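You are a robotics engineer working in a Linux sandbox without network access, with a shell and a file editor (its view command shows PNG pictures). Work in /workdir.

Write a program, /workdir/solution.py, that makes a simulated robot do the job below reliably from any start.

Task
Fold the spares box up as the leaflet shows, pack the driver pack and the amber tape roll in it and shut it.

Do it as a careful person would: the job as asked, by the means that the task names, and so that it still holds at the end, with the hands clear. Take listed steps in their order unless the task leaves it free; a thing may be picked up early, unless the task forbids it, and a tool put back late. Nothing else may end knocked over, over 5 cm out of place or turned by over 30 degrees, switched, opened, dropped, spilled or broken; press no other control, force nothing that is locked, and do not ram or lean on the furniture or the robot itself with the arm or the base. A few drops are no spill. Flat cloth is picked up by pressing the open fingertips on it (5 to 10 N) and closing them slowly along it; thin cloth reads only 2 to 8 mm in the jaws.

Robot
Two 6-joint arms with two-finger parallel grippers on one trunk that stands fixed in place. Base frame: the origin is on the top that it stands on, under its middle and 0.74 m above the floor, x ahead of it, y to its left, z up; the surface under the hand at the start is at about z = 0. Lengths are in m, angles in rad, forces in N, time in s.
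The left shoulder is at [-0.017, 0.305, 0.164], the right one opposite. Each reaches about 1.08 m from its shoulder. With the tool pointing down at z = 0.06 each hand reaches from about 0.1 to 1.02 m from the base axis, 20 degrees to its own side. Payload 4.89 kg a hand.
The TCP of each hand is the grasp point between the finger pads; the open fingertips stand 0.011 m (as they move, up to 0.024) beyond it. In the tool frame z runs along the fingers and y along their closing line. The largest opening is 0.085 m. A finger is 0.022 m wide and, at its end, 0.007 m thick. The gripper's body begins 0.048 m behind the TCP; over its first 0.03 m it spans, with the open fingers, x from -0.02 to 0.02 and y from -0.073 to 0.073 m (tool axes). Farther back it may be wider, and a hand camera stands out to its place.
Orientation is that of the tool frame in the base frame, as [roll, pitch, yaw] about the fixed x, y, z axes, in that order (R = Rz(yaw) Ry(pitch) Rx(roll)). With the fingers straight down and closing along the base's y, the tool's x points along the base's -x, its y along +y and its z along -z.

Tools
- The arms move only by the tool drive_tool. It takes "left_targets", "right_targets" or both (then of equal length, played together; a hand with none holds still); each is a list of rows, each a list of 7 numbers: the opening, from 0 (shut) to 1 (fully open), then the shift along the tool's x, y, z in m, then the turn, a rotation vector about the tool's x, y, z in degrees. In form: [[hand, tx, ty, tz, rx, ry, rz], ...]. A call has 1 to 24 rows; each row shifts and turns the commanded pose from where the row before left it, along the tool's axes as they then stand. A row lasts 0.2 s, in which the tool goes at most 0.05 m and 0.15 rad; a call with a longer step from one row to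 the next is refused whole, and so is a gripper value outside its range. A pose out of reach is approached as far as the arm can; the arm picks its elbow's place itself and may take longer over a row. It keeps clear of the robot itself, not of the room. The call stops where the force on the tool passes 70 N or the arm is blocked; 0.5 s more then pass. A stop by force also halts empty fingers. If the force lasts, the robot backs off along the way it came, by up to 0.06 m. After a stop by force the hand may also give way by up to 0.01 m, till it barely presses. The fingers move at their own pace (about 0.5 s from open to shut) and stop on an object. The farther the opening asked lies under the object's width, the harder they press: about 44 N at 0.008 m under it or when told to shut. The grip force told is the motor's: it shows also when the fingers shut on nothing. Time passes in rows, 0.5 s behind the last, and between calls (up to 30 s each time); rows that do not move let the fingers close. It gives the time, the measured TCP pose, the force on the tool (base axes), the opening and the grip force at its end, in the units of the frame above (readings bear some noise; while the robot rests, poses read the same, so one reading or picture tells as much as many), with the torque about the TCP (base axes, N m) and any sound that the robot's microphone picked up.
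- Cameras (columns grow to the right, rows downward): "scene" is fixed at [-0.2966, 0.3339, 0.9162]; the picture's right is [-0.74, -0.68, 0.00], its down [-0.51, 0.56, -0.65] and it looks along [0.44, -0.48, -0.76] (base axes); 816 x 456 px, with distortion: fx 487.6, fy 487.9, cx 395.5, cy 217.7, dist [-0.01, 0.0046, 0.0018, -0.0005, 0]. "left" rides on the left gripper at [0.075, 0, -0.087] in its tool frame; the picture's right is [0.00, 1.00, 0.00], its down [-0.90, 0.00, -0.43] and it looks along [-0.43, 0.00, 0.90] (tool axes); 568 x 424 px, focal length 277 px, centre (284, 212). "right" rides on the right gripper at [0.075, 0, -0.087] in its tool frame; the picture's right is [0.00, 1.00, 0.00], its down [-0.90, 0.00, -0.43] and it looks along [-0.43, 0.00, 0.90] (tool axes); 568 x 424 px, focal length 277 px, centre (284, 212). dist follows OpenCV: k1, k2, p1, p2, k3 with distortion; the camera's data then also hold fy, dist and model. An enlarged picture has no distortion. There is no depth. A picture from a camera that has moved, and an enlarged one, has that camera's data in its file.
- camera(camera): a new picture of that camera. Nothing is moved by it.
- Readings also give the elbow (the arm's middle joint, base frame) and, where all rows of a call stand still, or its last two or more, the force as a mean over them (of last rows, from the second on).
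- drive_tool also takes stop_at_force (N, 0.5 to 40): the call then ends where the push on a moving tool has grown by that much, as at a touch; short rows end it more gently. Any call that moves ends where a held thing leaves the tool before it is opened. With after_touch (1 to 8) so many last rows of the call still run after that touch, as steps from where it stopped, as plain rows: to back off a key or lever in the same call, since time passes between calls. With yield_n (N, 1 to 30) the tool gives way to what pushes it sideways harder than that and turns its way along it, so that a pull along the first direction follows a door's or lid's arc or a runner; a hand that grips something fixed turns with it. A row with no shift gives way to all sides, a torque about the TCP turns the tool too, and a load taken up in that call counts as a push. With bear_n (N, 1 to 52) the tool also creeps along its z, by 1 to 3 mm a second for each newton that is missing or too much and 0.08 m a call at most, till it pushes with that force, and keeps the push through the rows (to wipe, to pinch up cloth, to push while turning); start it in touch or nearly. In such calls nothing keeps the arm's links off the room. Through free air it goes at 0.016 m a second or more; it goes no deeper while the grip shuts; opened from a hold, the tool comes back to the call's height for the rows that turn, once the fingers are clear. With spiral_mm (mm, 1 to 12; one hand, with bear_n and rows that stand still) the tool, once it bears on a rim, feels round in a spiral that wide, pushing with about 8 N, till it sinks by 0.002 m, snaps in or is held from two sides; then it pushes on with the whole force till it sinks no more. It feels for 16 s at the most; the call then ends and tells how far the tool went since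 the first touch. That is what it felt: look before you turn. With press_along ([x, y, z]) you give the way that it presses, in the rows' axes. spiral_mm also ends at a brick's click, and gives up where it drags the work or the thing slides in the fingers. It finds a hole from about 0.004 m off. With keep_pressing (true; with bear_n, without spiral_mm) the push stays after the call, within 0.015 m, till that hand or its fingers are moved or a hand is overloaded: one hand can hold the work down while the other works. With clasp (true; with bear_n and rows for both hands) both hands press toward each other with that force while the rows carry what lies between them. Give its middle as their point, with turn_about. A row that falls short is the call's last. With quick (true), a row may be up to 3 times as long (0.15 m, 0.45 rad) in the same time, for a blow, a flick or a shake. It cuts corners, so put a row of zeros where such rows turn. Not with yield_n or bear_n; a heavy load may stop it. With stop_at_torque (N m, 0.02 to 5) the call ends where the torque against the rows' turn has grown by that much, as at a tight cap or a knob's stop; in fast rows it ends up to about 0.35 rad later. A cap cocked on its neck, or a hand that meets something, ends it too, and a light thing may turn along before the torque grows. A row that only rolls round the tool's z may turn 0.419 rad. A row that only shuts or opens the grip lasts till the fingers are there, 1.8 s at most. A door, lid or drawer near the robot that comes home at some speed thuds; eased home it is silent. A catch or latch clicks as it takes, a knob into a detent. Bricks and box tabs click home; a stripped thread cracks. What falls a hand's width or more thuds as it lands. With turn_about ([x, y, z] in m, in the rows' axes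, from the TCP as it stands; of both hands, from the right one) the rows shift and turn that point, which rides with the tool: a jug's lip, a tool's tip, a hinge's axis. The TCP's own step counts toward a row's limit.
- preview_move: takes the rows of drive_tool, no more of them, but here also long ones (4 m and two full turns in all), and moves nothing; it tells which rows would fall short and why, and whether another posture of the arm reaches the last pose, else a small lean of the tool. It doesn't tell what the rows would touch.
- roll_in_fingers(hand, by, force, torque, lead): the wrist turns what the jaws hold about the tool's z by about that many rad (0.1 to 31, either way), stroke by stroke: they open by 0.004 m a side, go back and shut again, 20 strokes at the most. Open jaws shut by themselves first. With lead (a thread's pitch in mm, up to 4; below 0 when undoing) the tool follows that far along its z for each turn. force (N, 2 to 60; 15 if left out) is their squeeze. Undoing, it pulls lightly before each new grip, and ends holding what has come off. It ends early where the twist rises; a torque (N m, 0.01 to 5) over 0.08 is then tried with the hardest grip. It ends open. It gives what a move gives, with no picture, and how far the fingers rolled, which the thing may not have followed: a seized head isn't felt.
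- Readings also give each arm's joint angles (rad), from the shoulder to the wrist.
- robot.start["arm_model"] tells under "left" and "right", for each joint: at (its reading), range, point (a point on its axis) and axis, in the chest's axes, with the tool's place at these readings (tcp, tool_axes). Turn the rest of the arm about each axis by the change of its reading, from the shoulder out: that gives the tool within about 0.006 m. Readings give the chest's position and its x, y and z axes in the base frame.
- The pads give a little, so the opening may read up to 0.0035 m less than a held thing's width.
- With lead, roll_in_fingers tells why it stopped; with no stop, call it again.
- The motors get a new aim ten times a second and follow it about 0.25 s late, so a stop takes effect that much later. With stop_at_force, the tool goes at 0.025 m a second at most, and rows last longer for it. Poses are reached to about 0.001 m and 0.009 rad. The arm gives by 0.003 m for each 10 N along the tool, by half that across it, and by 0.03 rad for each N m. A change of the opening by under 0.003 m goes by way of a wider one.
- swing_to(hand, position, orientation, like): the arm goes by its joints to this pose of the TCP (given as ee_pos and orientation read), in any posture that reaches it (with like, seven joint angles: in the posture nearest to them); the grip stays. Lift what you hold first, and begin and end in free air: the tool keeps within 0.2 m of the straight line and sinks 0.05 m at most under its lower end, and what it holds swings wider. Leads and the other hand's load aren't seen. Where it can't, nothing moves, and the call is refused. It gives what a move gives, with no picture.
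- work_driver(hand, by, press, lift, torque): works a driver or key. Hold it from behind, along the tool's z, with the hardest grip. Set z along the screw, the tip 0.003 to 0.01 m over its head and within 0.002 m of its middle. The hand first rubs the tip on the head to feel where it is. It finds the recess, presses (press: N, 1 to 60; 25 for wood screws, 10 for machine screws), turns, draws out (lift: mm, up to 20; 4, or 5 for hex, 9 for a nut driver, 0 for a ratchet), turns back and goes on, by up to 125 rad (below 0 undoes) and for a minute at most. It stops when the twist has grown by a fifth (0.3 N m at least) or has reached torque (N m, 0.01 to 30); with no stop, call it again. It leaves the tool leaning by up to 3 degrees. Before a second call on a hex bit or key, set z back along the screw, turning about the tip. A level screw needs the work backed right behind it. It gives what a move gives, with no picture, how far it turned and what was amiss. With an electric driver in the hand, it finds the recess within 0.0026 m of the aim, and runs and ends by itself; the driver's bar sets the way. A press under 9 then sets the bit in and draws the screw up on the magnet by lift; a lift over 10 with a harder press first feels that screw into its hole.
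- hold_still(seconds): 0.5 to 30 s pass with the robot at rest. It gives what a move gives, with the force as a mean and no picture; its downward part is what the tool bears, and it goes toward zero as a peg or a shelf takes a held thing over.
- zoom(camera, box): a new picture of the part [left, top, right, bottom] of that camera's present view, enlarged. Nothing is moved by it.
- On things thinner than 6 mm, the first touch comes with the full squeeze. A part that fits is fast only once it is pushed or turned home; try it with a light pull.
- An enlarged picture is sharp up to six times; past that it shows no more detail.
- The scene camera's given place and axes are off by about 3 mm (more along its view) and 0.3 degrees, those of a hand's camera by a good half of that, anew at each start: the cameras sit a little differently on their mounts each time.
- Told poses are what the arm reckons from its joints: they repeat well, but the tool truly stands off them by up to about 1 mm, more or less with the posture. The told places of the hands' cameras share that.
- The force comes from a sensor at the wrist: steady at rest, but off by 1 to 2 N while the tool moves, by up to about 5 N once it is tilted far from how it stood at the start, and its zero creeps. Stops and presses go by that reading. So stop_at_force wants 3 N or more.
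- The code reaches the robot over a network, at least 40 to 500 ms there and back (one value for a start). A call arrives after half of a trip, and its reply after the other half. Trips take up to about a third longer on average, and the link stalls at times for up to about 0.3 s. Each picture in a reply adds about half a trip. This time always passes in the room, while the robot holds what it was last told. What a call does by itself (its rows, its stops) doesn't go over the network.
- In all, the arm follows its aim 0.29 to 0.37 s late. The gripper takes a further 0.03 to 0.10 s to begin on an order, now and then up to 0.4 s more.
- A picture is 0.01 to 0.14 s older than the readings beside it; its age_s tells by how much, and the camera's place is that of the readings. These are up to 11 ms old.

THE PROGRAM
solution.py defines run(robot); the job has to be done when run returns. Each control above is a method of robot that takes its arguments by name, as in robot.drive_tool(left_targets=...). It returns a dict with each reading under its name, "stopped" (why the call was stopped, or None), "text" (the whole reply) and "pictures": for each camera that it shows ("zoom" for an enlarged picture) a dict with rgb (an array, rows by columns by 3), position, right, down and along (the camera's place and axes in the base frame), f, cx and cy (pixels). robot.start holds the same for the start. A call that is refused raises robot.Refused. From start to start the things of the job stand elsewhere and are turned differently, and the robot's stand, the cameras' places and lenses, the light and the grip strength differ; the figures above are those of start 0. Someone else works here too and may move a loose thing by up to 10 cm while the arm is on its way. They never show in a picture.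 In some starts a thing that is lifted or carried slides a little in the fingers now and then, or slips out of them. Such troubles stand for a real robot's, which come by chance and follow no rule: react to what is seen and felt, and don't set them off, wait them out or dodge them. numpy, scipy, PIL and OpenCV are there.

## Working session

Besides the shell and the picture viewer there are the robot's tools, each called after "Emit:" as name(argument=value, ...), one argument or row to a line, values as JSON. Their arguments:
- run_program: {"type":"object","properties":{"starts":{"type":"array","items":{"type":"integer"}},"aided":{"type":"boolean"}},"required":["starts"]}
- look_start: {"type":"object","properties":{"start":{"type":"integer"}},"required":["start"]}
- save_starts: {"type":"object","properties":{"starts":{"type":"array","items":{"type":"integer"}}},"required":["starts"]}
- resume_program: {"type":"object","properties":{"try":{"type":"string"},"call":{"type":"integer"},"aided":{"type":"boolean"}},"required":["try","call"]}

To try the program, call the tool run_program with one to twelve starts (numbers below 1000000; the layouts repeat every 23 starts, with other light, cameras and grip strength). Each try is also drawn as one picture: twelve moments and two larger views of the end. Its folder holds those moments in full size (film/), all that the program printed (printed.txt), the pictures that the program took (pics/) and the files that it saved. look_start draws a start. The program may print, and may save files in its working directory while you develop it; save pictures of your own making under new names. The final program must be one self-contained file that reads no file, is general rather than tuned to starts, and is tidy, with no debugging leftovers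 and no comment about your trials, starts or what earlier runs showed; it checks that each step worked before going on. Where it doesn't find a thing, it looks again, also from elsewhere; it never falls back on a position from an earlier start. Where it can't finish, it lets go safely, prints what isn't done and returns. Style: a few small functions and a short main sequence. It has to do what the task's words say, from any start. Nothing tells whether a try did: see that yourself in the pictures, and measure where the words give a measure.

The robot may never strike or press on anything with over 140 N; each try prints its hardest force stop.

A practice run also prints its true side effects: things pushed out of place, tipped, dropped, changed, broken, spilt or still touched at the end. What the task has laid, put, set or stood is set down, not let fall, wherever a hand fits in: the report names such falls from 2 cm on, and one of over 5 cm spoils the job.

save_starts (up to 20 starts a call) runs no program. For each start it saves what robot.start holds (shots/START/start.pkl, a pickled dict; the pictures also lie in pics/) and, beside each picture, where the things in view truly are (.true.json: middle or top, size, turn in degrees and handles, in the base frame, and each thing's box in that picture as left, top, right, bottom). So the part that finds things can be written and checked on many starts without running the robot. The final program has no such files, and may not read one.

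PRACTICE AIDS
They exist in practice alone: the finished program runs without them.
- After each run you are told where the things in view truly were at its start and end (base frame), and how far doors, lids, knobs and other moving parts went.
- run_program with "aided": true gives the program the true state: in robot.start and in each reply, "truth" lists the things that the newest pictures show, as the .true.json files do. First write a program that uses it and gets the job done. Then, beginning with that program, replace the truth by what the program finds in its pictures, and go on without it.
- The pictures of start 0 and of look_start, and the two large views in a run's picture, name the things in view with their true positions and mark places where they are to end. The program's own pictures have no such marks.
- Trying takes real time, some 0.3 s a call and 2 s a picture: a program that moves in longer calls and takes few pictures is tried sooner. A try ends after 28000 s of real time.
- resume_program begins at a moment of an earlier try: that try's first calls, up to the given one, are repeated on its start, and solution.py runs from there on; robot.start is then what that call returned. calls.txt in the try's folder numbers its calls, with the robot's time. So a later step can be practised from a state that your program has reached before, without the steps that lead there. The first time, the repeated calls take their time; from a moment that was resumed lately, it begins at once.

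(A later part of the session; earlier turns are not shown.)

View /workdir/runs/109_start48/film.png

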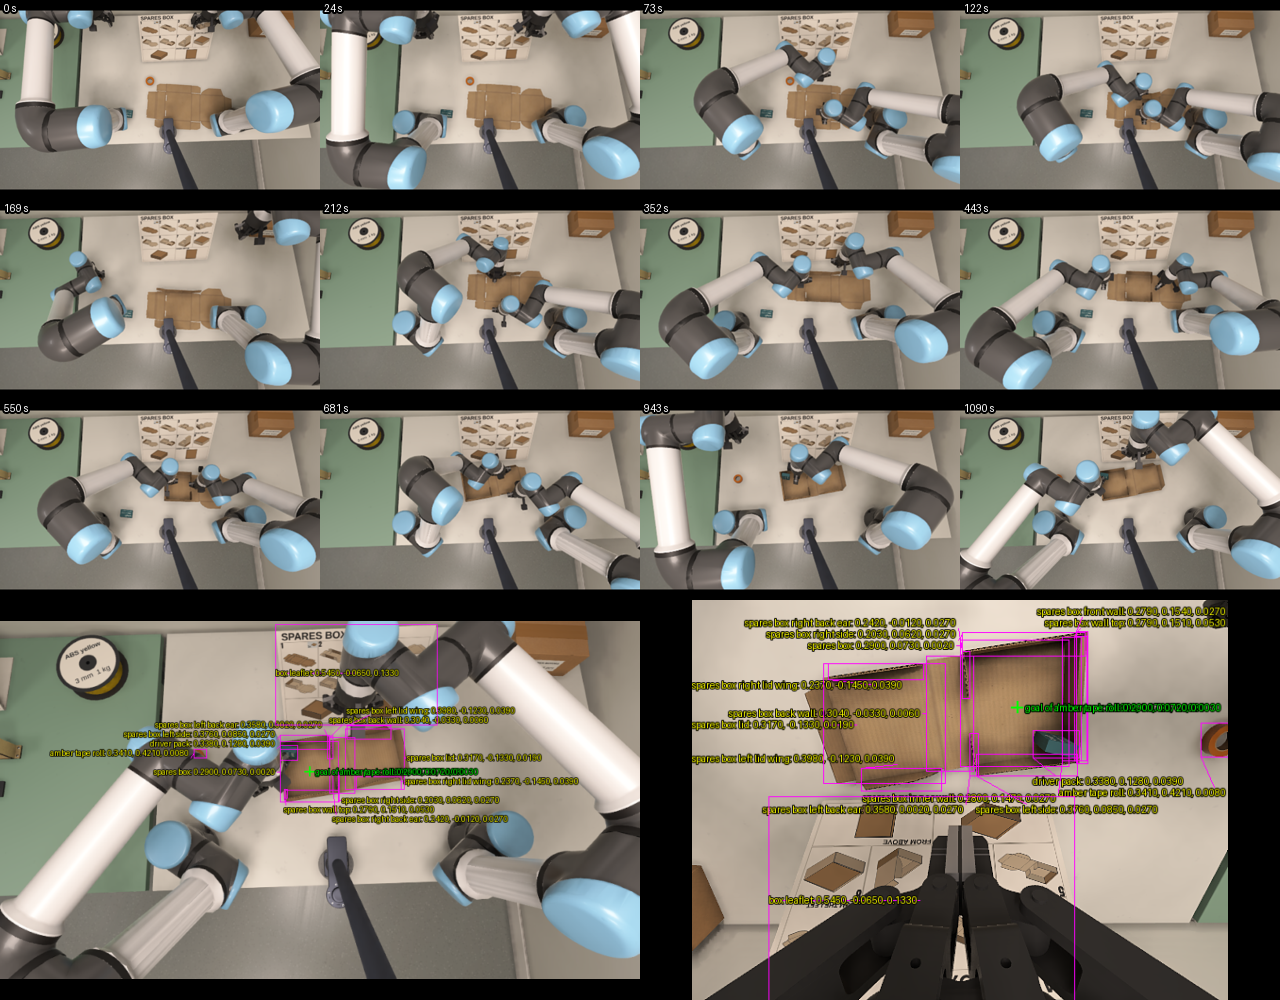

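```bash
cd /workdir && cat src/d_vision.py
```

```text
# ---------------------------------------------------------------- pictures

CAMERA_PLACE = np.array([0.075, 0, -0.087])
CAMERA_AXES = np.array([[0, 1, 0], [-0.903, 0, -0.43], [-0.43, 0, 0.903]])


def behind_fingers(u, v, gap):
    """Whether a hand's own fingers may cover the ray with these slopes to the right and down."""
    return v > np.where(abs(u) < 4 * gap - 0.06, 0.4, 0.05 + 0.7 * np.maximum(abs(u) - 0.1 - 5 * gap, 0))


def screened(eye, points, spheres):
    """Which points the spheres hide from the eye."""
    rays, centres = points - eye, spheres[:, :3] - eye
    length = np.linalg.norm(rays, axis=-1, keepdims=True)
    ahead = rays / length @ centres.T
    nearest = np.clip(ahead, 0, length)
    return ((centres ** 2).sum(1) - 2 * nearest * ahead + nearest ** 2 < spheres[:, 3] ** 2).any(-1)


def sort_colours(rgb):
    """Layers that tell for each pixel, from -1 to 1, whether it is card, pack, roll or grey; and how light it is."""
    red, green, blue = np.moveaxis(np.log(cv2.GaussianBlur(rgb.astype(np.float32), (0, 0), 0.7) + 4), -1, 0)
    redness, yellowness = red - green, green - blue
    pale = (abs(redness - 0.03) < 0.11) & (abs(yellowness - 0.06) < 0.14) & (green > 4.4) & (rgb.max(2) < 250)
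    redness -= np.median(np.r_[redness[pale], 0.04])
    yellowness -= np.median(np.r_[yellowness[pale], 0.1])
    layers = {"card": np.minimum(redness + yellowness - 0.22, 3 * redness - 0.15) / 0.1,
              PACK: np.minimum.reduce([-redness - 0.18, 0.12 - 0.1 * redness - abs(yellowness + 0.05), green - 3.2]) / 0.08,
              ROLL: (redness - 0.2) / 0.18,
              "grey": (0.12 - abs(redness) - abs(yellowness)) / 0.04,
              "cut edge": cv2.GaussianBlur(cv2.morphologyEx(green, cv2.MORPH_BLACKHAT, np.ones((9, 9))), (0, 0), 1)}
    layers[PACK] = cv2.morphologyEx(layers[PACK], cv2.MORPH_CLOSE, np.ones((7, 7)))
    return {**{name: np.clip(layer, -1, 1) for name, layer in layers.items()}, "light": green}


class View:
    """A hand camera's picture. Its layers are 0 wherever the robot may be in the way."""

    def __init__(self, picture, offset, robot_spheres, gap):
        self.axes = np.array([picture[axis] for axis in ("right", "down", "along")])
        self.position, self.offset = np.array(picture["position"]), offset
        self.focal, self.centre = picture["f"], np.array([picture["cx"], picture["cy"]]) - 0.5
        self.layers = sort_colours(picture["rgb"])
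        rows, columns = np.indices(picture["rgb"].shape[:2])
        slopes = np.dstack([(np.dstack([columns, rows]) - self.centre) / self.focal, np.ones_like(rows)])
        self.rays = slopes @ self.axes
        covered = screened(self.position, self.position + self.rays[2::4, 2::4], robot_spheres + [0, 0, 0, 0.008])
        self.hide(behind_fingers(slopes[..., 0], slopes[..., 1], gap) | (cv2.resize(np.uint8(covered), rows.shape[::-1]) > 0))
        self.hide(ndimage.binary_dilation(self.layers[PACK] > 0.5, iterations=3), ["card"])
        self.layers["other card"] = self.layers["card"].copy()

    def hide(self, where, names=None):
        for name in names or self.layers:
            self.layers[name][where] = 0
        self.fine = np.int8(100 * cv2.resize(self.layers["card"], None, fx=2, fy=2))

    def hide_leaflet(self, leaflet):
        if leaflet is not None:
            corners = [[x, *yz] for x in (-0.215, 0.215) for yz in ((0, 0), LEAFLET_TOP, (LEAFLET_DEEP, 0))]
            points = place(leaflet, np.concatenate([np.linspace(a, b, 30) for a, b in itertools.combinations(corners, 2)]))
            ahead = points[(points - self.position) @ self.axes[2] > 0.03]
            self.hide(self.silhouette([ahead] if len(ahead) else [])[::2, ::2] > 0)

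    def project(self, points):
        seen = (points - self.position) @ self.axes.T - self.offset
        return self.centre + self.focal * seen[..., :2] / np.maximum(seen[..., 2:], 0.01)

    def sample(self, name, points):
        pixels = np.float32(self.project(points))
        return cv2.remap(self.layers[name], pixels.reshape(len(pixels), -1, 2), None, cv2.INTER_NEAREST).reshape(pixels.shape[:-1])

    def silhouette(self, solids):
        """Convex solids drawn at twice the picture's size."""
        mask = np.zeros(2 * np.array(self.rays.shape[:2]), np.uint8)
        for corners in solids:
            cv2.fillConvexPoly(mask, cv2.convexHull(np.int32(32 * self.project(corners) + 8)), 1, shift=4)
        return mask

    def match(self, solids):
        """How many pixels of card the solids cover, less the others."""
        return cv2.sumElems(self.fine * self.silhouette(solids).view(np.int8))[0] / 400

    def rim(self, solids):
        """The card layer's known values along the solids' outline, positive where they agree with it."""
        inside = self.silhouette(solids)[::2, ::2]
        band = lambda width: cv2.morphologyEx(inside, cv2.MORPH_GRADIENT, np.ones((width, width))) > 0
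        values = (self.layers["card"] * (2.0 * inside - 1))[band(11) & ~band(5)]
        return values[values != 0]


def snap(rig, hands=HANDS):
    """Views from these hands' cameras, once the arms have settled."""
    rig.wait(0.5)
    views = [View(rig.robot.camera(camera=hand)["pictures"][hand], rig.offsets[hand],
                  np.r_[FEET, rig.spheres(hand)[:23], rig.spheres(other(hand))], rig.opening(hand)) for hand in hands]
    for view in views:
        view.hide_leaflet(rig.room.leaflet)
    return views


# ---------------------------------------------------------------- finding things

def climb(score, best, moves, sizes):
    """Takes the moves, forward or back and in ever smaller sizes, as long as the score rises."""
    value = score(best)
    for size in sizes:
        before = None
        while before != value:
            before = value
            for move in np.r_[moves, -np.asarray(moves)] * size:
                while (trial := score(best + move)) > value:
                    best, value = best + move, trial
    return best, value


def seen_at(views, layer, points):
    """A layer's mean at each point over the views that show it; 0 where none does."""
    seen = np.array([view.sample(layer, points) for view in views])
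    return seen.sum(0) / np.maximum((seen != 0).sum(0), 1)


def search(views, layer, points, weights, yaws):
    """For each sixth of the yaws, the place on the table at which the weighted points meet most of a layer."""
    levels, cells = np.round(points[:, 2], 2), MAP[::2, ::2]
    charts = {z: np.pad(np.float32(seen_at(views, layer, MAP + z * Z)), 90) for z in set(levels)}
    found = []
    for yaw in yaws:
        shifts = 90 + np.rint(place((0, 0, yaw), points) / CELL).astype(int)
        total = sum(float(weight) * charts[z][i:i + MAP.shape[0]:2, j:j + MAP.shape[1]:2]
                    for (i, j, _), z, weight in zip(shifts, levels, weights))
        found.append((total.max(), *cells.reshape(-1, 3)[total.argmax(), :2], yaw))
    return [np.array(max(found[i:i + len(found) // 6])[1:]) for i in range(0, len(found), len(found) // 6)]


def balanced(depth):
    """Weights for the contrast between the points inside a shape (depth over 0) and those outside."""
    inside, outside = np.clip(depth, 0, 1), np.clip(-depth, 0, 1)
    return inside / inside.sum() - outside / outside.sum()


def patterns():
    """thing -> (layer, points, weights, yaws to try, contrast that it must reach)."""
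    drawings = [(x, up, 0) for x in (-0.15, -0.05, 0.05, 0.15) for up in (0.142, 0.227)] + [(-0.1, 0.05, 0), (0.1, 0.05, 0)]
    sheet = lattice(np.linspace(-0.2, 0.2, 25), np.linspace(0.005, 0.29, 20))
    drawn = 0.042 - cdist(sheet * [1, 1.7, 0], np.multiply(drawings, [1, 1.7, 0])).min(1)
    pack = lattice(np.linspace(-0.052, 0.052, 27), np.linspace(-0.04, 0.04, 21), 0.009)
    ring = np.array([radius * heading(a) + 0.013 * Z for radius in np.arange(0.008, 0.039, 0.002) for a in range(0, 360, 15)])
    return {"leaflet": ("other card", sheet @ turn(X, -61), balanced(drawn / 0.01), range(0, 360, 4), 0.5),
            PACK: (PACK, pack, balanced((np.divide(SIZES[PACK], 2) - abs(pack))[:, :2].min(1) / 0.012), range(0, 180, 15), 0.7),
            ROLL: (ROLL, ring, balanced(1 - abs(np.hypot(*ring.T[:2]) - 0.0215) / 0.006), range(0, 30, 5), 0.5)}


PATTERNS = patterns()
PLACE_MOVES = np.diag([0.001, 0.001, 0.4])


def find(views, thing, near=None):
    """Where the leaflet, the pack or the roll is, anywhere or near a place; None if it isn't seen."""
    layer, points, weights, yaws, enough = PATTERNS[thing]

    def contrast(pose):
        seen = seen_at(views, layer, place(pose, points))
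        return weights @ np.where(seen == 0, np.mean(np.r_[seen[seen != 0], 0]), seen)

    guesses = search(views, layer, points, weights, yaws) if near is None else [near]
    pose, value = max((climb(contrast, guess, PLACE_MOVES * [1, 1, 2], (8, 4, 2, 1)) for guess in guesses), key=lambda fit: fit[1])
    return pose if value > enough else None


def find_blank(views, folds):
    """Where the box lies, if it has this shape."""
    grid = lattice(np.arange(-0.17, 0.18, 0.02), np.arange(-0.23, 0.37, 0.02))
    apart = cdist(grid[:, :2], box_spheres((0, 0, 0), folds, 0.008, 0)[:, :2]).min(1)
    guesses = search(views, "card", grid[apart < 0.04], np.where(apart < 0.007, 1.0, -1.0)[apart < 0.04], range(0, 360, 4))
    return max((fit_box(views, guess, folds)[1] for guess in guesses), key=lambda box: agreement(views, box, folds))


CREASES = list(PANELS)[1:]
SLABS = {name: np.r_[panel[3] - CARD / 2 * Z, panel[3] + CARD / 2 * Z] for name, panel in PANELS.items()}
EAR_TOPS = {name: np.linspace(*PANELS[name][3][1:3], 14)[3:] for name in PANELS if "ear" in name}


def box_solids(box, folds):
    return [place(box, folded(name, folds, slab)) for name, slab in SLABS.items()]


def box_score(views, box, folds):
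    solids = box_solids(box, folds)
    score = sum(view.match(solids) for view in views)
    if min(folds.get("side-", 0), folds.get("side+", 0)) > 60:
        tops = place(box, np.concatenate([folded(name, folds, top) for name, top in EAR_TOPS.items()]))
        score += 40 * sum(view.sample("cut edge", tops).sum() for view in views)
    return score


def fit_box(views, box, folds, free=(), sizes=(8, 4, 2, 1, 0.5)):
    """Improves the box's place and the angles of the free creases: (score, place, folds)."""
    start = np.r_[box, [folds.get(name, 0) for name in free]]
    unit = dict(zip(free, 1.5 * np.eye(len(start))[3:]))
    shift = lambda length, yaw: np.r_[length * heading(box[2] + yaw), np.zeros(len(free))]
    moves = [np.r_[move, np.zeros(len(free))] for move in PLACE_MOVES] + list(unit.values())
    # Pairs of changes that leave much of the outline where it is.
    moves += [unit[name] - unit[PANELS[name][0]] for name in free if PANELS[name][0] in free and PANELS[name][1][0] == 0]
    moves += [unit[name] + shift(0.004, 90) for name in free if name in ("back", "lid")] + [moves[2] + shift(0.0008, 0)]
    split = lambda state: (state[:3], {**folds, **dict(zip(free, state[3:]))})
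    most = [80 if name == "flap" else 102 for name in free]

    def score(state):
        impossible = state[3:] - np.clip(state[3:], -4, most)
        return box_score(views, *split(state)) - 1.5 * abs(state - start)[3:].sum() - 500 * abs(impossible).sum()

    state, value = climb(score, start, np.array(moves), sizes)
    return value, *split(state)


def measure_box(views, box, shapes):
    """The box's place and folds, given about where it is and the shapes it may have, the likeliest first."""
    angles = {name: [shape.get(name, 0) for shape in shapes] for name in CREASES}
    fits = []
    for folds in shapes:
        fixed = list(LOCKED) if folds.get("inner") == LOCKED["inner"] else []
        fixed += ["back", "wing-", "wing+", "flap"] if folds.get("lid", 0) > 75 else []
        unsure = [name for name in CREASES if np.ptp(angles[name]) > 1 and name not in fixed]
        # Ears and the inner wall stand inside the outline; they are measured only where they are in doubt.
        free = [name for name in CREASES if "ear" not in name and name not in fixed
                and (name in unsure or angles[name][0] > 3 and name not in ("rim", "inner"))]
        _, at, _ = fit_box(views, box, folds, sizes=(16, 8, 4, 2, 1))
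        for name in unsure:
            folds = max(({**folds, name: a} for a in (folds.get(name, 0), *np.arange(min(angles[name]), max(angles[name]) + 4, 8))),
                        key=lambda trial: box_score(views, at, trial) - 1.5 * abs(trial[name] - folds.get(name, 0)))
        fits.append(fit_box(views, at, folds, free, (4, 2, 1, 0.5)))
    return max(fits, key=lambda fit: fit[0] + 60 * (fit is fits[0]))[1:]


def agreement(views, box, folds):
    """The share of the box's outline that the pictures bear out."""
    values = np.concatenate([view.rim(box_solids(box, folds)) for view in views])
    return (values > 0).sum() / (len(values) + 20)


def calibrate(rig, views):
    """Finds how far each camera sits off its told place, from views of the flat blank from all sides."""
    def score(state):
        rig.offsets["left"][:], rig.offsets["right"][:] = state[3:6], state[6:]
        return box_score(views, state[:3], {}) - 2e7 * (state[3:] ** 2).sum()

    state, _ = climb(score, np.r_[rig.box, np.zeros(6)], np.diag([0.001, 0.001, 0.4] + [0.001] * 6), (1, 0.5, 0.25))
    score(state)
    rig.box = state[:3]


def table_end(views, way, nearest):
    """How far along a base axis the table reaches before something darker and grey begins, or None."""
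    out, along = np.arange(nearest, 1.1, CELL), np.arange(-0.9, 0.9, CELL)
    points = out[:, None, None] * way + along[:, None] * np.cross(Z, way)
    votes = 0
    for view in views:
        light = np.where(view.sample("grey", points) > 0, view.sample("light", points), np.nan)
        votes = votes + (((light[:-12] - light[3:-9] > 0.12) & (light[12:] > 0)).sum(1) > 30)
    found = np.flatnonzero(votes >= 2)
    return out[found[0] + 2] if len(found) else None
```

```bash
cd /workdir && cat src/e_strokes.py src/f_plan.py
```

```text
# ---------------------------------------------------------------- strokes
# A stroke is a list of legs (poses in the blank's frame, metres a row); a leg without poses is a
# pause in seconds. BREAK parts its phases, SKIM lifts the next leg just off the table as it is felt,
# WARY gives the next leg up at a touch, FEEL sets the push on the blank's front edge by the force
# sensor, and EASY makes sure that nothing is jammed. Each function lists the ways to do its job,
# for the planner to choose from.

HOVER, WALL_TOP, FRONT_FACE = 0.085, 0.0539, -0.0832
BREAK, SKIM, WARY, FEEL, EASY = (([], 0.5) for _ in range(5))
GENTLY = 0.0016     # metres a row where the fingers meet something hard


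def phases(stroke):
    return [list(legs) for is_break, legs in itertools.groupby(stroke, lambda leg: leg is BREAK) if not is_break]


def touch_pose(point, R, push, gap=0.0):
    """The pose that puts the fingertips' foremost corner or edge along `push` at the point."""
    ahead = R.T @ push
    ahead = np.where(abs(ahead) > 0.05, np.sign(ahead), 0)
    corner = [ahead[0] * FINGER_WIDE / 2, ahead[1] * (gap / 2 + FINGER_THICK), tip_depth(gap)]
    return np.asarray(point) - R @ corner, R, gap


def tip_pose(point, R, gap=0.0):
    """The pose that has the point between the fingertips."""
    return np.asarray(point) - tip_depth(gap) * R[:, 2], R, gap


def above(pose, height=HOVER):
    return shifted(pose, max(height + tip_depth(pose[2]) - pose[0][2], 0) * Z)


def arc(crease, way, radius, degrees):
    return crease + radius * (np.cos(np.radians(degrees)) * way + np.sin(np.radians(degrees)) * Z)


def sprung(degrees):
    """About where a crease comes to rest after it was folded this far."""
    return max(0.6 * (degrees - 15), 0)


def press_stroke(pose, depth):
    """Stands the shut fingers on the card and bears on it; then lets go."""
    near, clear = shifted(pose, 0.01 * Z), shifted(pose, 0.01 * Z - 0.08 * pose[1][:, 2])
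    return [([clear, near], 0.04), ([shifted(pose, -depth * Z)], GENTLY), BREAK, ([near], 0.004), ([clear], 0.04)]


def hold_strokes(spots, *shapes, depth=0.01, height=CARD):
    """Ways to hold the blank down at one of these spots, clear of the panels in these shapes."""
    raised = np.concatenate([box_spheres((0, 0, 0), folds, 0.009) for folds in shapes])
    leans = [(0, 0)] + [(22, toward) for toward in range(0, 360, 45)]
    for (x, y), (lean, toward), yaw in itertools.product(spots, leans, range(0, 360, 90)):
        stroke = press_stroke(touch_pose([x, y, height], down(toward + yaw, lean, toward), -Z), depth)
        if gaps(hand_spheres(fine_steps(stroke[0][0][:1] + stroke[1][0], 0.02, 1)[:-1]), raised).min() > 0.005:
            yield stroke


def pry_legs(crease, way, length, R, upto, push=0.007):
    """Pushes on a flat panel's edge and takes it up by friction, so that it stays off the table."""
    at = lambda point: touch_pose(point - 0.003 * Z, R, -way)
    outside = at(crease + (length + 0.006) * way)
    rise = [at(arc(crease, way, length - push, a)) for a in np.linspace(0, upto, 1 + upto // 9)]
    return [([above(outside), shifted(outside, 0.007 * Z)], 0.04), ([outside], 0.001), SKIM, ([outside] + rise[:1] * 3, GENTLY),
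            (rise[1:], 0.004), ([at(crease + (length + 0.006) * way + 0.8 * length * Z)], 0.012)]


def carry_legs(crease, way, length, R, upto):
    """Gets under the edge of a panel that stands off the table and takes it over to `upto`."""
    def at(a):
        face = CARD / 2 * (np.sin(np.radians(a)) * way - np.cos(np.radians(a)) * Z)
        tip = arc(crease, way, length - 0.002, a) - 0.01 * Z if a < 90 else arc(crease, way, length - 0.012, a)
        return touch_pose(np.maximum(tip + face, [-1, -1, 0.003]), R, -way)

    outside = touch_pose(crease + (length + 0.006) * way + 0.0015 * Z, R, -way)
    over = [at(a) for a in np.linspace(np.degrees(0.012 / length), upto, 2 + int(upto / 13))]
    back = [shifted(at(a), 0.004 * way) for a in np.linspace(upto - 20, sprung(upto) - 8, 4)]
    return [([outside], 0.03), (over + over[-1:], 0.01), (back + [above(shifted(back[-1], 0.008 * way))], 0.03)]


def fold_strokes(name, folds, upto, pause):
    """Ways to overbend a side wall, a wing or the flap."""
    _, crease, way, outline = PANELS[name]
    length = ((outline - crease) @ way).max()
    for along, flip in itertools.product((-0.02, 0.02), (0, 180)):
        R, at = down(np.degrees(np.arctan2(way[1], way[0])) + flip), crease + along * abs(np.cross(way, Z))
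        catch, over, back = carry_legs(at, way, length, R, upto)
        begin = pry_legs(at, way, length, R, 55) if folds.get(name, 0) < 15 else [([above(catch[0][0])], 0.04)]
        yield begin + [catch, over, ([], pause), back]


def ear_strokes(name, folds, upto, pause):
    """Ways to overbend an ear, pushing low and far out so that its wall stays up, and to set that square again."""
    _, crease, way, _ = PANELS[name]
    corners = np.array([[x * 0.011, y * 0.012, z] for x in (-1, 1) for y in (-1, 1) for z in (-0.006, -0.022)])
    for yaw in range(0, 360, 45):
        R, path = down(yaw), []
        for a in [-18, *np.linspace(5, upto, 12), upto - 35, sprung(upto) + 10, sprung(upto) - 20]:
            frame, shift = panel_frame(name, {**folds, name: a})
            outward = -frame[:, 2]
            spot = frame @ (crease * [0.945, 1, 1] + 0.044 * way - CARD / 2 * Z) + shift
            ahead, level = -corners @ R.T @ outward, outward * [1, 1, 0]
            along = np.average(corners @ R.T @ frame @ way, weights=np.exp(ahead / 0.002))
            path.append(tip_pose(spot + ahead.max() * level / (level @ level) - along * frame @ way, R))
        inward = -np.sign(crease[0]) * X
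        beside, square = (touch_pose(0.8 * crease * Y + 0.04 * Z - out * inward, R, inward) for out in (0.115, 0.0885))
        yield [([above(path[0]), path[0]], 0.04), (path[1:-3], 0.016), ([], pause),
               (path[-3:] + [above(path[-1]), above(beside), beside], 0.04), ([square, square], 0.012), ([beside, above(beside)], 0.04)]


def on_inner(front, rim, inner, radius, yaw, lean=0, gap=0.0):
    """The pose with the inward finger on the inner wall's back, this far from its crease.
    With gap None the other finger is at the front wall."""
    frame, shift = panel_frame("inner", {"front": front, "rim": rim, "inner": inner})
    tilt = turn(X, lean)
    profile = np.array([[0, 0, 0], [0, FINGER_THICK, 0], [0, 0.0125, 0.007]]) @ tilt.T
    pad = frame @ (PANELS["inner"][1] - radius * Y - CARD / 2 * Z) + shift - profile[np.argmax(profile @ frame[:, 2])]
    gap = (pad[1] - FRONT_FACE + 0.002) / tilt[1, 1] if gap is None else gap
    return tip_pose(pad - gap / 2 * tilt[:, 1], down(yaw, lean, -90), gap)


def hook_strokes():
    """Ways to raise the front wall, straddle the lower of its two top creases and kink that one."""
    crease, length = PANELS["front"][1], 0.1058
    for yaw, sideways in itertools.product((0, 180), (90, 270)):
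        def astride(front, lean, gap, past=0.01):
            R = down(yaw, lean, 90)
            return tip_pose(folded("rim", {"front": front}, PANELS["rim"][1]) + past * R[:, 2], R, gap)

        over = [astride(30, -25, 0.06, -0.075), astride(25, -25, 0.06, -0.03), astride(65, -20, 0.04, -0.02),
                astride(68, -20, 0.025)]
        kink = [astride(front, lean, 0.011) for front, lean in [(68, -20), (60, -5), (50, 10)]]
        bend = [astride(front, lean, 0.011, -0.015) for front, lean in [(45, 10), (25, 20), (12, 32)]]
        back = [astride(20, -5, 0.03, past) for past in (-0.015, -0.075)]
        pry = pry_legs(crease, -Y, length, down(sideways), 78, 0.0045)
        # A first small lift leaves the edge off the table, so that the finger then reaches past it.
        nudge = [shifted(pry[3][0][-1], 0.011 * Z - out * Y) for out in (0, 0.01)]
        pry[4:4] = [(nudge, 0.003), *pry[1:4], FEEL]
        yield pry + [(over, 0.02), (kink, 0.008), (bend, 0.01), ([], 8), (back, 0.02)]


def tuck_strokes(folds):
    """Ways to roll the inner wall over, pinch it to the front wall, rake its tabs to their slots and press them home."""
    lever = 0.022 if folds.get("rim", 0) + folds.get("inner", 0) > 85 else 0.033
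    for yaw in (0, 180):
        R = down(yaw)
        jaw = lambda gap: tip_pose([0, FRONT_FACE + gap / 2, 0.007], R, gap)
        raise_up = [on_inner(*at, 0.036, yaw, 30, 0.055) for at in [(5, 40, 0), (25, 50, 3), (45, 55, 5), (65, 58, 5), (85, 62, 5)]]
        roll = [on_inner(90, rim, inner, lever, yaw, lean, None) for rim, inner, lean in
                [(80, 6, 30), (90, 10, 30), (92, 25, 30), (92, 40, 26), (90, 55, 18), (90, 65, 8)]]
        shut, loose = shifted(jaw(0.01), 0, 0.0), shifted(jaw(0.01), 0, 0.03)
        rim = tip_pose([0, -0.0795, WALL_TOP], R)
        yield [([shifted(raise_up[0], 0.05 * Z)] + raise_up, 0.012), *[([p], 0.008) for p in roll], EASY,
               ([jaw(gap) for gap in np.linspace(0.034, 0.01, 6)] + [shut, shut], 0.005),
               ([shifted(shut, (up * Z - out * Y) / 1000) for out, up in [(3, 4), (8, 4), (8, 0), (1, 0), (1, -4), (1, 1)]], GENTLY),
               ([loose, loose, above(loose, 0.07), above(shut, 0.07), above(shut, 0.07), shifted(rim, 0.008 * Z)], 0.03),
               ([shifted(rim, -0.014 * Z)] * 2, GENTLY),
               ([shifted(rim, 0.004 * Z)], 0.004), ([above(rim)], 0.04)]


def loosen_strokes():
    """Ways to lift the lid by a wing, so that the back wall's crease gives before the lid's."""
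    for side, yaw, lean in itertools.product((1, -1), (90, 270), (0, 20)):
        def at(back, gap):
            frame, shift = panel_frame("back", {"back": back})
            p, R, _ = tip_pose([side * 0.0818, 0.225, 0.02], down(yaw, lean, 90))
            return frame @ p + shift, frame @ R, gap
        yield [([above(at(0, 0.028)), at(0, 0.028)], 0.04), ([at(a, 0.0) for a in (0, *range(0, 43, 6))], 0.03),
               ([at(42, 0.028), shifted(at(42, 0.028), 0.04 * Z)], 0.03)]


def lid_strokes():
    """Ways for the hand at the back to raise the back wall and push the lid down, in stages."""
    R = down(90, 25, 90)
    behind = lambda y, z, lean: touch_pose([0, y, z], down(90, lean, 90), -Y)

    def push(*angles):
        frames = [panel_frame("lid", {"back": 89, "lid": a}) for a in angles]
        return [touch_pose(frame @ (PANELS["lid"][1] + (0.07 if a < 62 else 0.048) * Y - CARD / 2 * Z) + shift, R,
                           -Y if a < 62 else Y - Z) for a, (frame, shift) in zip(angles, frames)]

    for lean in (0, -15):
        rise = [behind(y - 0.0004 * lean, z, lean) for y, z in
                [(0.315 - 0.0006 * lean, 0.006), (0.281, 0.004), (0.278, 0.017), (0.27, 0.043), (0.255, 0.075)]]
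        rise += [behind(*at) for at in [(0.238, 0.104, lean / 2), (0.2, 0.135, 0), (0.15, 0.15, 5), (0.115, 0.13, 25), (0.0835, 0.122, 25)]]
        yield [([above(rise[0], 0.13), rise[0]], 0.04), (rise, 0.01), (push(10, 20, 30, 40, 50, 58), 0.01), EASY, BREAK,
               (push(65), 0.003), BREAK, (push(73, 82), 0.003), BREAK, ([above(push(82)[0], 0.12)], 0.02)]


def guide_strokes():
    """Ways for the hand at the front to hold the tray, steer the flap in and press the lid home."""
    R, upright = down(-90, 22, -90), down(-90, 8, -90)
    hold = press_stroke(shifted(tip_pose([0, FRONT_FACE, WALL_TOP], R), 0.004 * R[:, 0]), 0.009)
    guide = lambda *spots: [touch_pose([0, y, z], upright, Y) for y, z in spots]
    on_lid = lambda *heights: [touch_pose([0, -0.053, WALL_TOP + z], R, -Z) for z in heights]
    yield hold[:-1] + [(guide((-0.11, 0.085)), 0.012), BREAK,
                       (guide((-0.088, 0.085), (-0.078, 0.078), (-0.07, 0.07), (-0.07, 0.06)), 0.005), BREAK,
                       (guide((-0.09, 0.062), (-0.09, 0.115)) + on_lid(0.06, 0.035), 0.01),
                       (on_lid(0.002), 0.004), ([], 10), BREAK, (on_lid(0.012), GENTLY), (on_lid(0.07), 0.02)]


def handle_strokes(folds):
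    """Ways to pinch an upright wall, to slide the box by it."""
    walls = [([side * 0.0863, y, 0.025], 90) for side, name in ((-1, "side-"), (1, "side+"))
             if 70 < folds.get(name, 0) < 110 for y in (-0.04, 0.04)]
    if folds.get("inner", 0) > 80:
        walls.append(([0, -0.0783, 0.025], 0))
    for (spot, yaw), flip, lean in itertools.product(walls, (0, 180), (0, 25, -25)):
        shut = tip_pose(spot, down(yaw + flip, lean, yaw))
        loose = shifted(shut, 0, 0.04)
        if lean * spot[1] <= 0:
            yield [([above(loose), loose], 0.04), ([shut, shifted(shut, 0.001 * Z)], 0.01), BREAK,
                   ([shut, loose, above(loose)], 0.04)]


def grip_strokes(width, lean):
    """Ways to reach for a low thing across its y axis, take it, set it down and let it go."""
    for yaw, sign in itertools.product((0, 180), (1, -1) if lean else [1]):
        firm = tip_pose([0, 0, 0.004 + FINGER_WIDE / 2 * np.sin(np.radians(lean))], down(yaw, sign * lean, yaw), width)
        wide, shut, loose = (shifted(firm, 0, gap) for gap in (min(width + 0.03, FULL_OPEN), 0.0, width + 0.012))
        yield [([above(wide, 0.11), shifted(wide, 0.022 * Z)], 0.03), WARY, ([wide], 0.004), BREAK,
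               ([shut, shut, above(shut, 0.075)], 0.02), BREAK,
               ([above(shut, 0.075), shifted(shut, 0.014 * Z)], 0.02), ([shifted(shut, 0.002 * Z)], GENTLY), BREAK,
               ([shifted(loose, 0.002 * Z)] * 2 + [above(loose, 0.11)], 0.03)]


# ---------------------------------------------------------------- planning

# step -> (how far its panel is overbent, where it then rests, seconds that it is held to set, the least that will do)
BENDS = {"side": (149, 85, 28, 77), "front ear": (143, 82, 12, 55), "back ear": (155, 90, 12, 60),
         "wing": (162, 93, 12, 90), "flap": (134, 68, 0.5, 50)}
STAGES = [["side-", "side+"], ["front ear-", "front ear+", "back ear-", "back ear+"], ["hook"], ["tuck"],
          ["wing-", "wing+", "flap"], ["loosen"], [PACK, ROLL], ["shut"]]
ROOMY, SNUG, TIGHT = 0.024, 0.017, 0.012
WORK_RADIUS = 0.66


def in_base(box, poses):
    spin = turn(Z, box[2])
    return [(spin @ p + [box[0], box[1], 0.0], spin @ R, gap) for p, R, gap in poses]


def after(step, folds):
    """The shape that a step is to leave."""
    if step.rstrip("+-") in BENDS:
        return {**folds, step: BENDS[step.rstrip("+-")][1]}
    return {**folds, **{"hook": {"front": 25, "rim": 55, "inner": 2}, "tuck": LOCKED, "loosen": {"back": 10},
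                        "shut": SHUT}.get(step, {})}


def steps_left(rig):
    """Stage by stage, the steps that the box still needs, by its measured folds and the clicks of its tabs."""
    at = lambda *names: sum(rig.folds.get(name, 0) for name in names)
    done = {step: at(step) > BENDS[step.rstrip("+-")][3] for step in CREASES if step.rstrip("+-") in BENDS}
    for mark in "-+":
        done["side" + mark] |= done["front ear" + mark] or done["back ear" + mark]
    for step in ("wing-", "wing+", "flap", "loosen"):
        done[step] = done.get(step) or at("back") > 3 or rig.packed
    done["tuck"] = rig.clicks >= 2 and at("front") > 78
    done["hook"] = at("front") > 12 and at("rim", "inner") > 28
    done.update({name: name in rig.packed for name in BERTHS})
    done["shut"] = at("back") > 80 and at("back", "lid") > 173
    stages = [[step for step in stage if not done[step]] for stage in STAGES]
    return [stage for stage in stages if stage]


def ways_to(step, folds):
    """The strokes for the working hand and those for the helping hand."""
    kind, side = step.rstrip("+-"), 1 if step.endswith("+") else -1
    if kind == "shut":
        return list(lid_strokes()), list(guide_strokes())
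    if kind in ("hook", "tuck", "loosen"):
        strokes = {"hook": hook_strokes(), "tuck": tuck_strokes(folds), "loosen": loosen_strokes()}[kind]
        spots = [(0, -0.01)] if kind == "loosen" else [(0, 0.045), (0, 0.115)]
        return list(strokes), list(hold_strokes(spots, folds, depth=0.013))
    upto = BENDS[kind][0] + 4 * (folds.get(step, 0) > 50)
    end = -1 if kind == "front ear" else 1
    spots = {"side": [(-side * 0.05, -0.025), (-side * 0.05, 0.025)], "flap": [(0, 0.175), (0, 0.2)],
             "wing": [(-side * 0.045, 0.18), (-side * 0.045, 0.25)]}.get(kind, [(-side * 0.03, -end * 0.04), (0, -end * 0.115)])
    strokes = (ear_strokes if "ear" in kind else fold_strokes)(step, folds, upto, BENDS[kind][2])
    return list(strokes), list(hold_strokes(spots, folds, {**folds, step: upto}))


class Choice:
    """Strokes to choose from, with their key poses stacked for checking them all at once."""

    def __init__(self, strokes):
        self.strokes = strokes
        keys = [key_poses(stroke) for stroke in strokes]
        count = max(map(len, keys), default=0)
        keys = [poses + poses[-1:] * (count - len(poses)) for poses in keys]
        self.places, self.axes = (np.array([[pose[i] for pose in poses] for poses in keys]) for i in (0, 1))
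        self.gap = max((pose[2] for poses in keys for pose in poses), default=0.0)

    def check(self, hand, box, room):
        """Of the strokes in reach: their numbers, first joint angles, spheres and clearance."""
        q = joints_for(hand, place(box, self.places), turn(Z, box[2]) @ self.axes)
        usable = np.flatnonzero(abs(q[..., 5] - q[:, :1, 5]).max(1) < np.pi)
        spheres = arm_spheres(hand, q[usable], self.gap)
        return usable, q[usable, 0], spheres, room.arm_gaps(spheres).min(-1)


def key_poses(stroke):
    """The first pose of a stroke and those others that differ enough to be checked each."""
    poses = [pose for leg, _ in stroke for pose in leg]
    ends = np.array([np.r_[p, p - TOOL * R[:, 2]] for p, R, _ in poses])
    apart, keys = cdist(ends, ends), [0]
    while apart[keys].min(0).max() > 0.035:
        keys.append(apart[keys].min(0).argmax())
    return [poses[i] for i in keys]


def pair_up(rig, box, works, helps, enough=None):
    """The clearest pairing of a working and a helping stroke: (clearance, working hand, its stroke, the other's).
    With `enough`, the first one that is so clear."""
    best, best_score = (-1.0, None, None, None), -1.0
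    for hand in HANDS:
        numbers, starts, spheres, clear = works.check(hand, box, rig.room)
        if not (clear >= (enough or TIGHT)).any():
            continue
        mates, mate_starts, mate_spheres, mate_clear = helps.check(other(hand), box, rig.room)
        mate_effort = abs(mate_starts - rig.joints(other(hand))).sum(1)
        for i in np.flatnonzero(clear >= (enough or TIGHT)):
            cost = 0.0012 * (mate_effort + abs(starts[i] - rig.joints(hand)).sum())
            limit = np.minimum(mate_clear, min(clear[i], ROOMY))
            hopeful = np.flatnonzero((limit >= (enough or TIGHT)) & (limit - cost > best_score))
            for pose in spheres[i, ::-1]:
                limit[hopeful] = np.minimum(limit[hopeful], gaps(mate_spheres[hopeful], pose).min(-1))
                hopeful = hopeful[limit[hopeful] >= (enough or TIGHT)]
            for j in hopeful:
                if limit[j] - cost[j] > best_score:
                    best, best_score = (limit[j], hand, works.strokes[numbers[i]], helps.strokes[mates[j]]), limit[j] - cost[j]
            if enough and best[1]:
                return best
    return best


def rehearsal():
    """For each step: the strokes of both hands and the card that stands or sweeps above the table."""
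    folds, steps = {}, {}
    for stage in (stage for stage in STAGES if PACK not in stage):
        for step in stage:
            shape = folds
            for sibling in stage:
                shape = shape if sibling == step else after(sibling, shape)
            moving = {"hook": "front", "tuck": "front", "loosen": "back", "shut": "back"}.get(step, step)
            swept = [box_spheres((0, 0, 0), {**shape, moving: a}, 0.03, 0.003) for a in (10, 45, 90)]
            steps[step] = (*map(Choice, ways_to(step, shape)), np.concatenate(swept))
        folds = after(step, shape)
    return steps


STEPS = rehearsal()


def moved(box, spheres):
    return np.c_[place(box, spheres[:, :3]), spheres[:, 3]]


def card_room(rig, box, card):
    """How clear the card's spheres are of the room, the robot's feet and the table's edge, with the box here."""
    card = moved(box, card)
    return min(on_map(rig.room.to_edge, box) - 0.05, gaps(card[card[:, 2] > CARD], FEET), rig.room.gaps(card),
               WORK_RADIUS - np.hypot(card[:, 0], card[:, 1]).max())


def step_fits(rig, box, step, enough):
    """Whether the step can be done with the box here, with so much clearance."""
    if step in BERTHS:
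        return solo(rig, list(grip_strokes(SIZES[step][1], 0)), [berth(box, step)])[0] > enough
    works, helps, swept = STEPS[step]
    pressed = PANELS["lid" if step.rstrip("+-") in ("wing", "flap") else "floor"][3]
    return (on_map(rig.room.to_edge, place(box, pressed)).min() > enough - TIGHT and card_room(rig, box, swept) > enough - 0.006
            and pair_up(rig, box, works, helps, enough)[1] is not None)


def steps_that_fit(rig, box, stages, enough):
    """How many of the steps to come can be done with the box here."""
    count = 0
    for stage in stages:
        fit = sum(step_fits(rig, box, step, enough) for step in stage)
        count += fit
        if fit < len(stage):
            break
    return count


def slides(rig, stages, turning, margin):
    """Ways (lists of places) along which the box could slide, those to the most useful places first."""
    card, weight = box_spheres((0, 0, 0), rig.folds, 0.04, 0), np.array([1, 1, 0.003])
    room_at = lambda box: min(card_room(rig, box, card), margin)
    between = lambda a, b: np.linspace(a, b, 2 + int(np.linalg.norm((b - a) * weight) / 0.02))[1:]
    places, rooms, ways = rig.box[None], [room_at(rig.box)], [[rig.box]]
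    for count in range(3000 if turning else 900):
        wish = rig.random.uniform([0.03, -0.3, rig.box[2] - 90 * turning], [0.42, 0.3, rig.box[2] + 90 * turning])
        if len(places) < count / 8:
            wish = rig.random.choice(places) + rig.random.normal(size=3) * [0.01, 0.01, 3 * turning]
        apart = np.linalg.norm((places - wish) * weight, axis=1)
        near = apart.argmin()
        new = places[near] + (wish - places[near]) * min(0.02 / apart[near], 1)
        if (room := room_at(new)) >= rooms[near]:
            places, rooms, ways = np.vstack([places, new]), rooms + [room], ways + [ways[near] + [new]]
    effort = np.linalg.norm((places - rig.box) * weight, axis=1)
    for enough in (ROOMY, SNUG):
        found = []
        for i in np.argsort(effort * rig.random.uniform(0.02, 1, len(places)))[1:]:
            count = steps_that_fit(rig, places[i], stages, enough)
            found += [(count - 5 * effort[i], i)] if count else []
            if len(found) == 100:
                break
        for _, i in sorted(found, reverse=True):
            corners = shortened(ways[i], lambda a, b: all(room_at(box) == margin for box in between(a, b)))
            yield np.concatenate([corners[:1], *map(between, corners, corners[1:])])


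def solo(rig, strokes, way):
    """The hand and stroke that stay clearest with the box at each place of the way: (clearance, hand, stroke)."""
    choice, options = Choice(strokes), [(-9.0, -1.0, None, None)]
    for hand in HANDS if strokes else ():
        clear, joints = np.full((len(way), len(strokes)), -1.0), np.zeros((len(way), len(strokes), 6))
        mate = arm_spheres(other(hand), joints_for(other(hand), *ASIDE[other(hand)][:2]), 0.0)
        for row, angles, box in zip(clear, joints, way):
            usable, q, spheres, room = choice.check(hand, box, rig.room)
            row[usable], angles[usable] = np.minimum(room, gaps(spheres, mate).min(-1) - BODY_MARGIN), q
        clear = np.where(abs(np.diff(joints[..., 5], axis=0)).max(0, initial=0) < 2, clear.min(0), -1.0)
        score = np.minimum(clear, 0.04) - 0.002 * abs(joints[0] - rig.joints(hand)).sum(1)
        options.append((score.max(), clear[score.argmax()], hand, strokes[score.argmax()]))
    return max(options, key=lambda option: option[0])[1:]


def viewpoints(hand):
    """Poses to look from: places, axes, joint angles and the arm's spheres."""
    grid = np.array(list(itertools.product(np.arange(0.08, 0.5, 0.06), np.arange(-0.72, 0.35, 0.07), (0.25, 0.36), range(0, 360, 45))))
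    places, axes = grid[:, :3] * MIRROR[hand], np.array([down(yaw) for yaw in grid[:, 3]])
    q = joints_for(hand, places, axes)
    usable = ~np.isnan(q).any(1)
    return places[usable], axes[usable], q[usable], arm_spheres(hand, q[usable], 0.0)


VIEWPOINTS = {hand: viewpoints(hand) for hand in HANDS}


def watch_poses(rig, points, whim=0.0):
    """For both hands, poses that together show the points from near by; `whim` mixes chance in."""
    sides = []
    for hand in HANDS:
        places, axes, q, spheres = VIEWPOINTS[hand]
        eyes = places + axes @ CAMERA_PLACE
        rays = (points - eyes[:, None]) @ axes @ CAMERA_AXES.T
        u, v = rays[..., 0] / rays[..., 2], rays[..., 1] / rays[..., 2]
        sight = ((abs(u) < 0.92) & (abs(v) < 0.68) & ~behind_fingers(u, v + 0.05, 0.0)) / np.linalg.norm(rays, axis=-1) ** 0.5
        cost = 0.02 * abs(q - rig.joints(hand)).max(1) + whim * rig.random.random(len(q))
        best = np.argsort(cost - sight.mean(1) + 9 * (rig.room.arm_gaps(spheres) < 0.03))[:250]
        best = best[rig.room.arm_gaps(spheres[best]) >= 0.03]
        free = [~screened(eyes[i], points, np.r_[FEET, spheres[i, TRUNK_LINKS]]) for i in best]
        sides.append((best, sight[best] * free, cost[best]))
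    (lefts, a, cost_a), (rights, b, cost_b) = sides
    score = (np.maximum(a[:, None], b) + 0.3 * np.minimum(a[:, None], b)).mean(-1) - cost_a[:, None] - cost_b
    for i, j in zip(*np.unravel_index(np.argsort(-score, axis=None), score.shape)):
        picks = dict(zip(HANDS, (lefts[i], rights[j])))
        if gaps(*(VIEWPOINTS[hand][3][k] for hand, k in picks.items())) > 0.04:
            return {hand: (VIEWPOINTS[hand][0][k], VIEWPOINTS[hand][1][k], 0.0) for hand, k in picks.items()}
    return ASIDE
```

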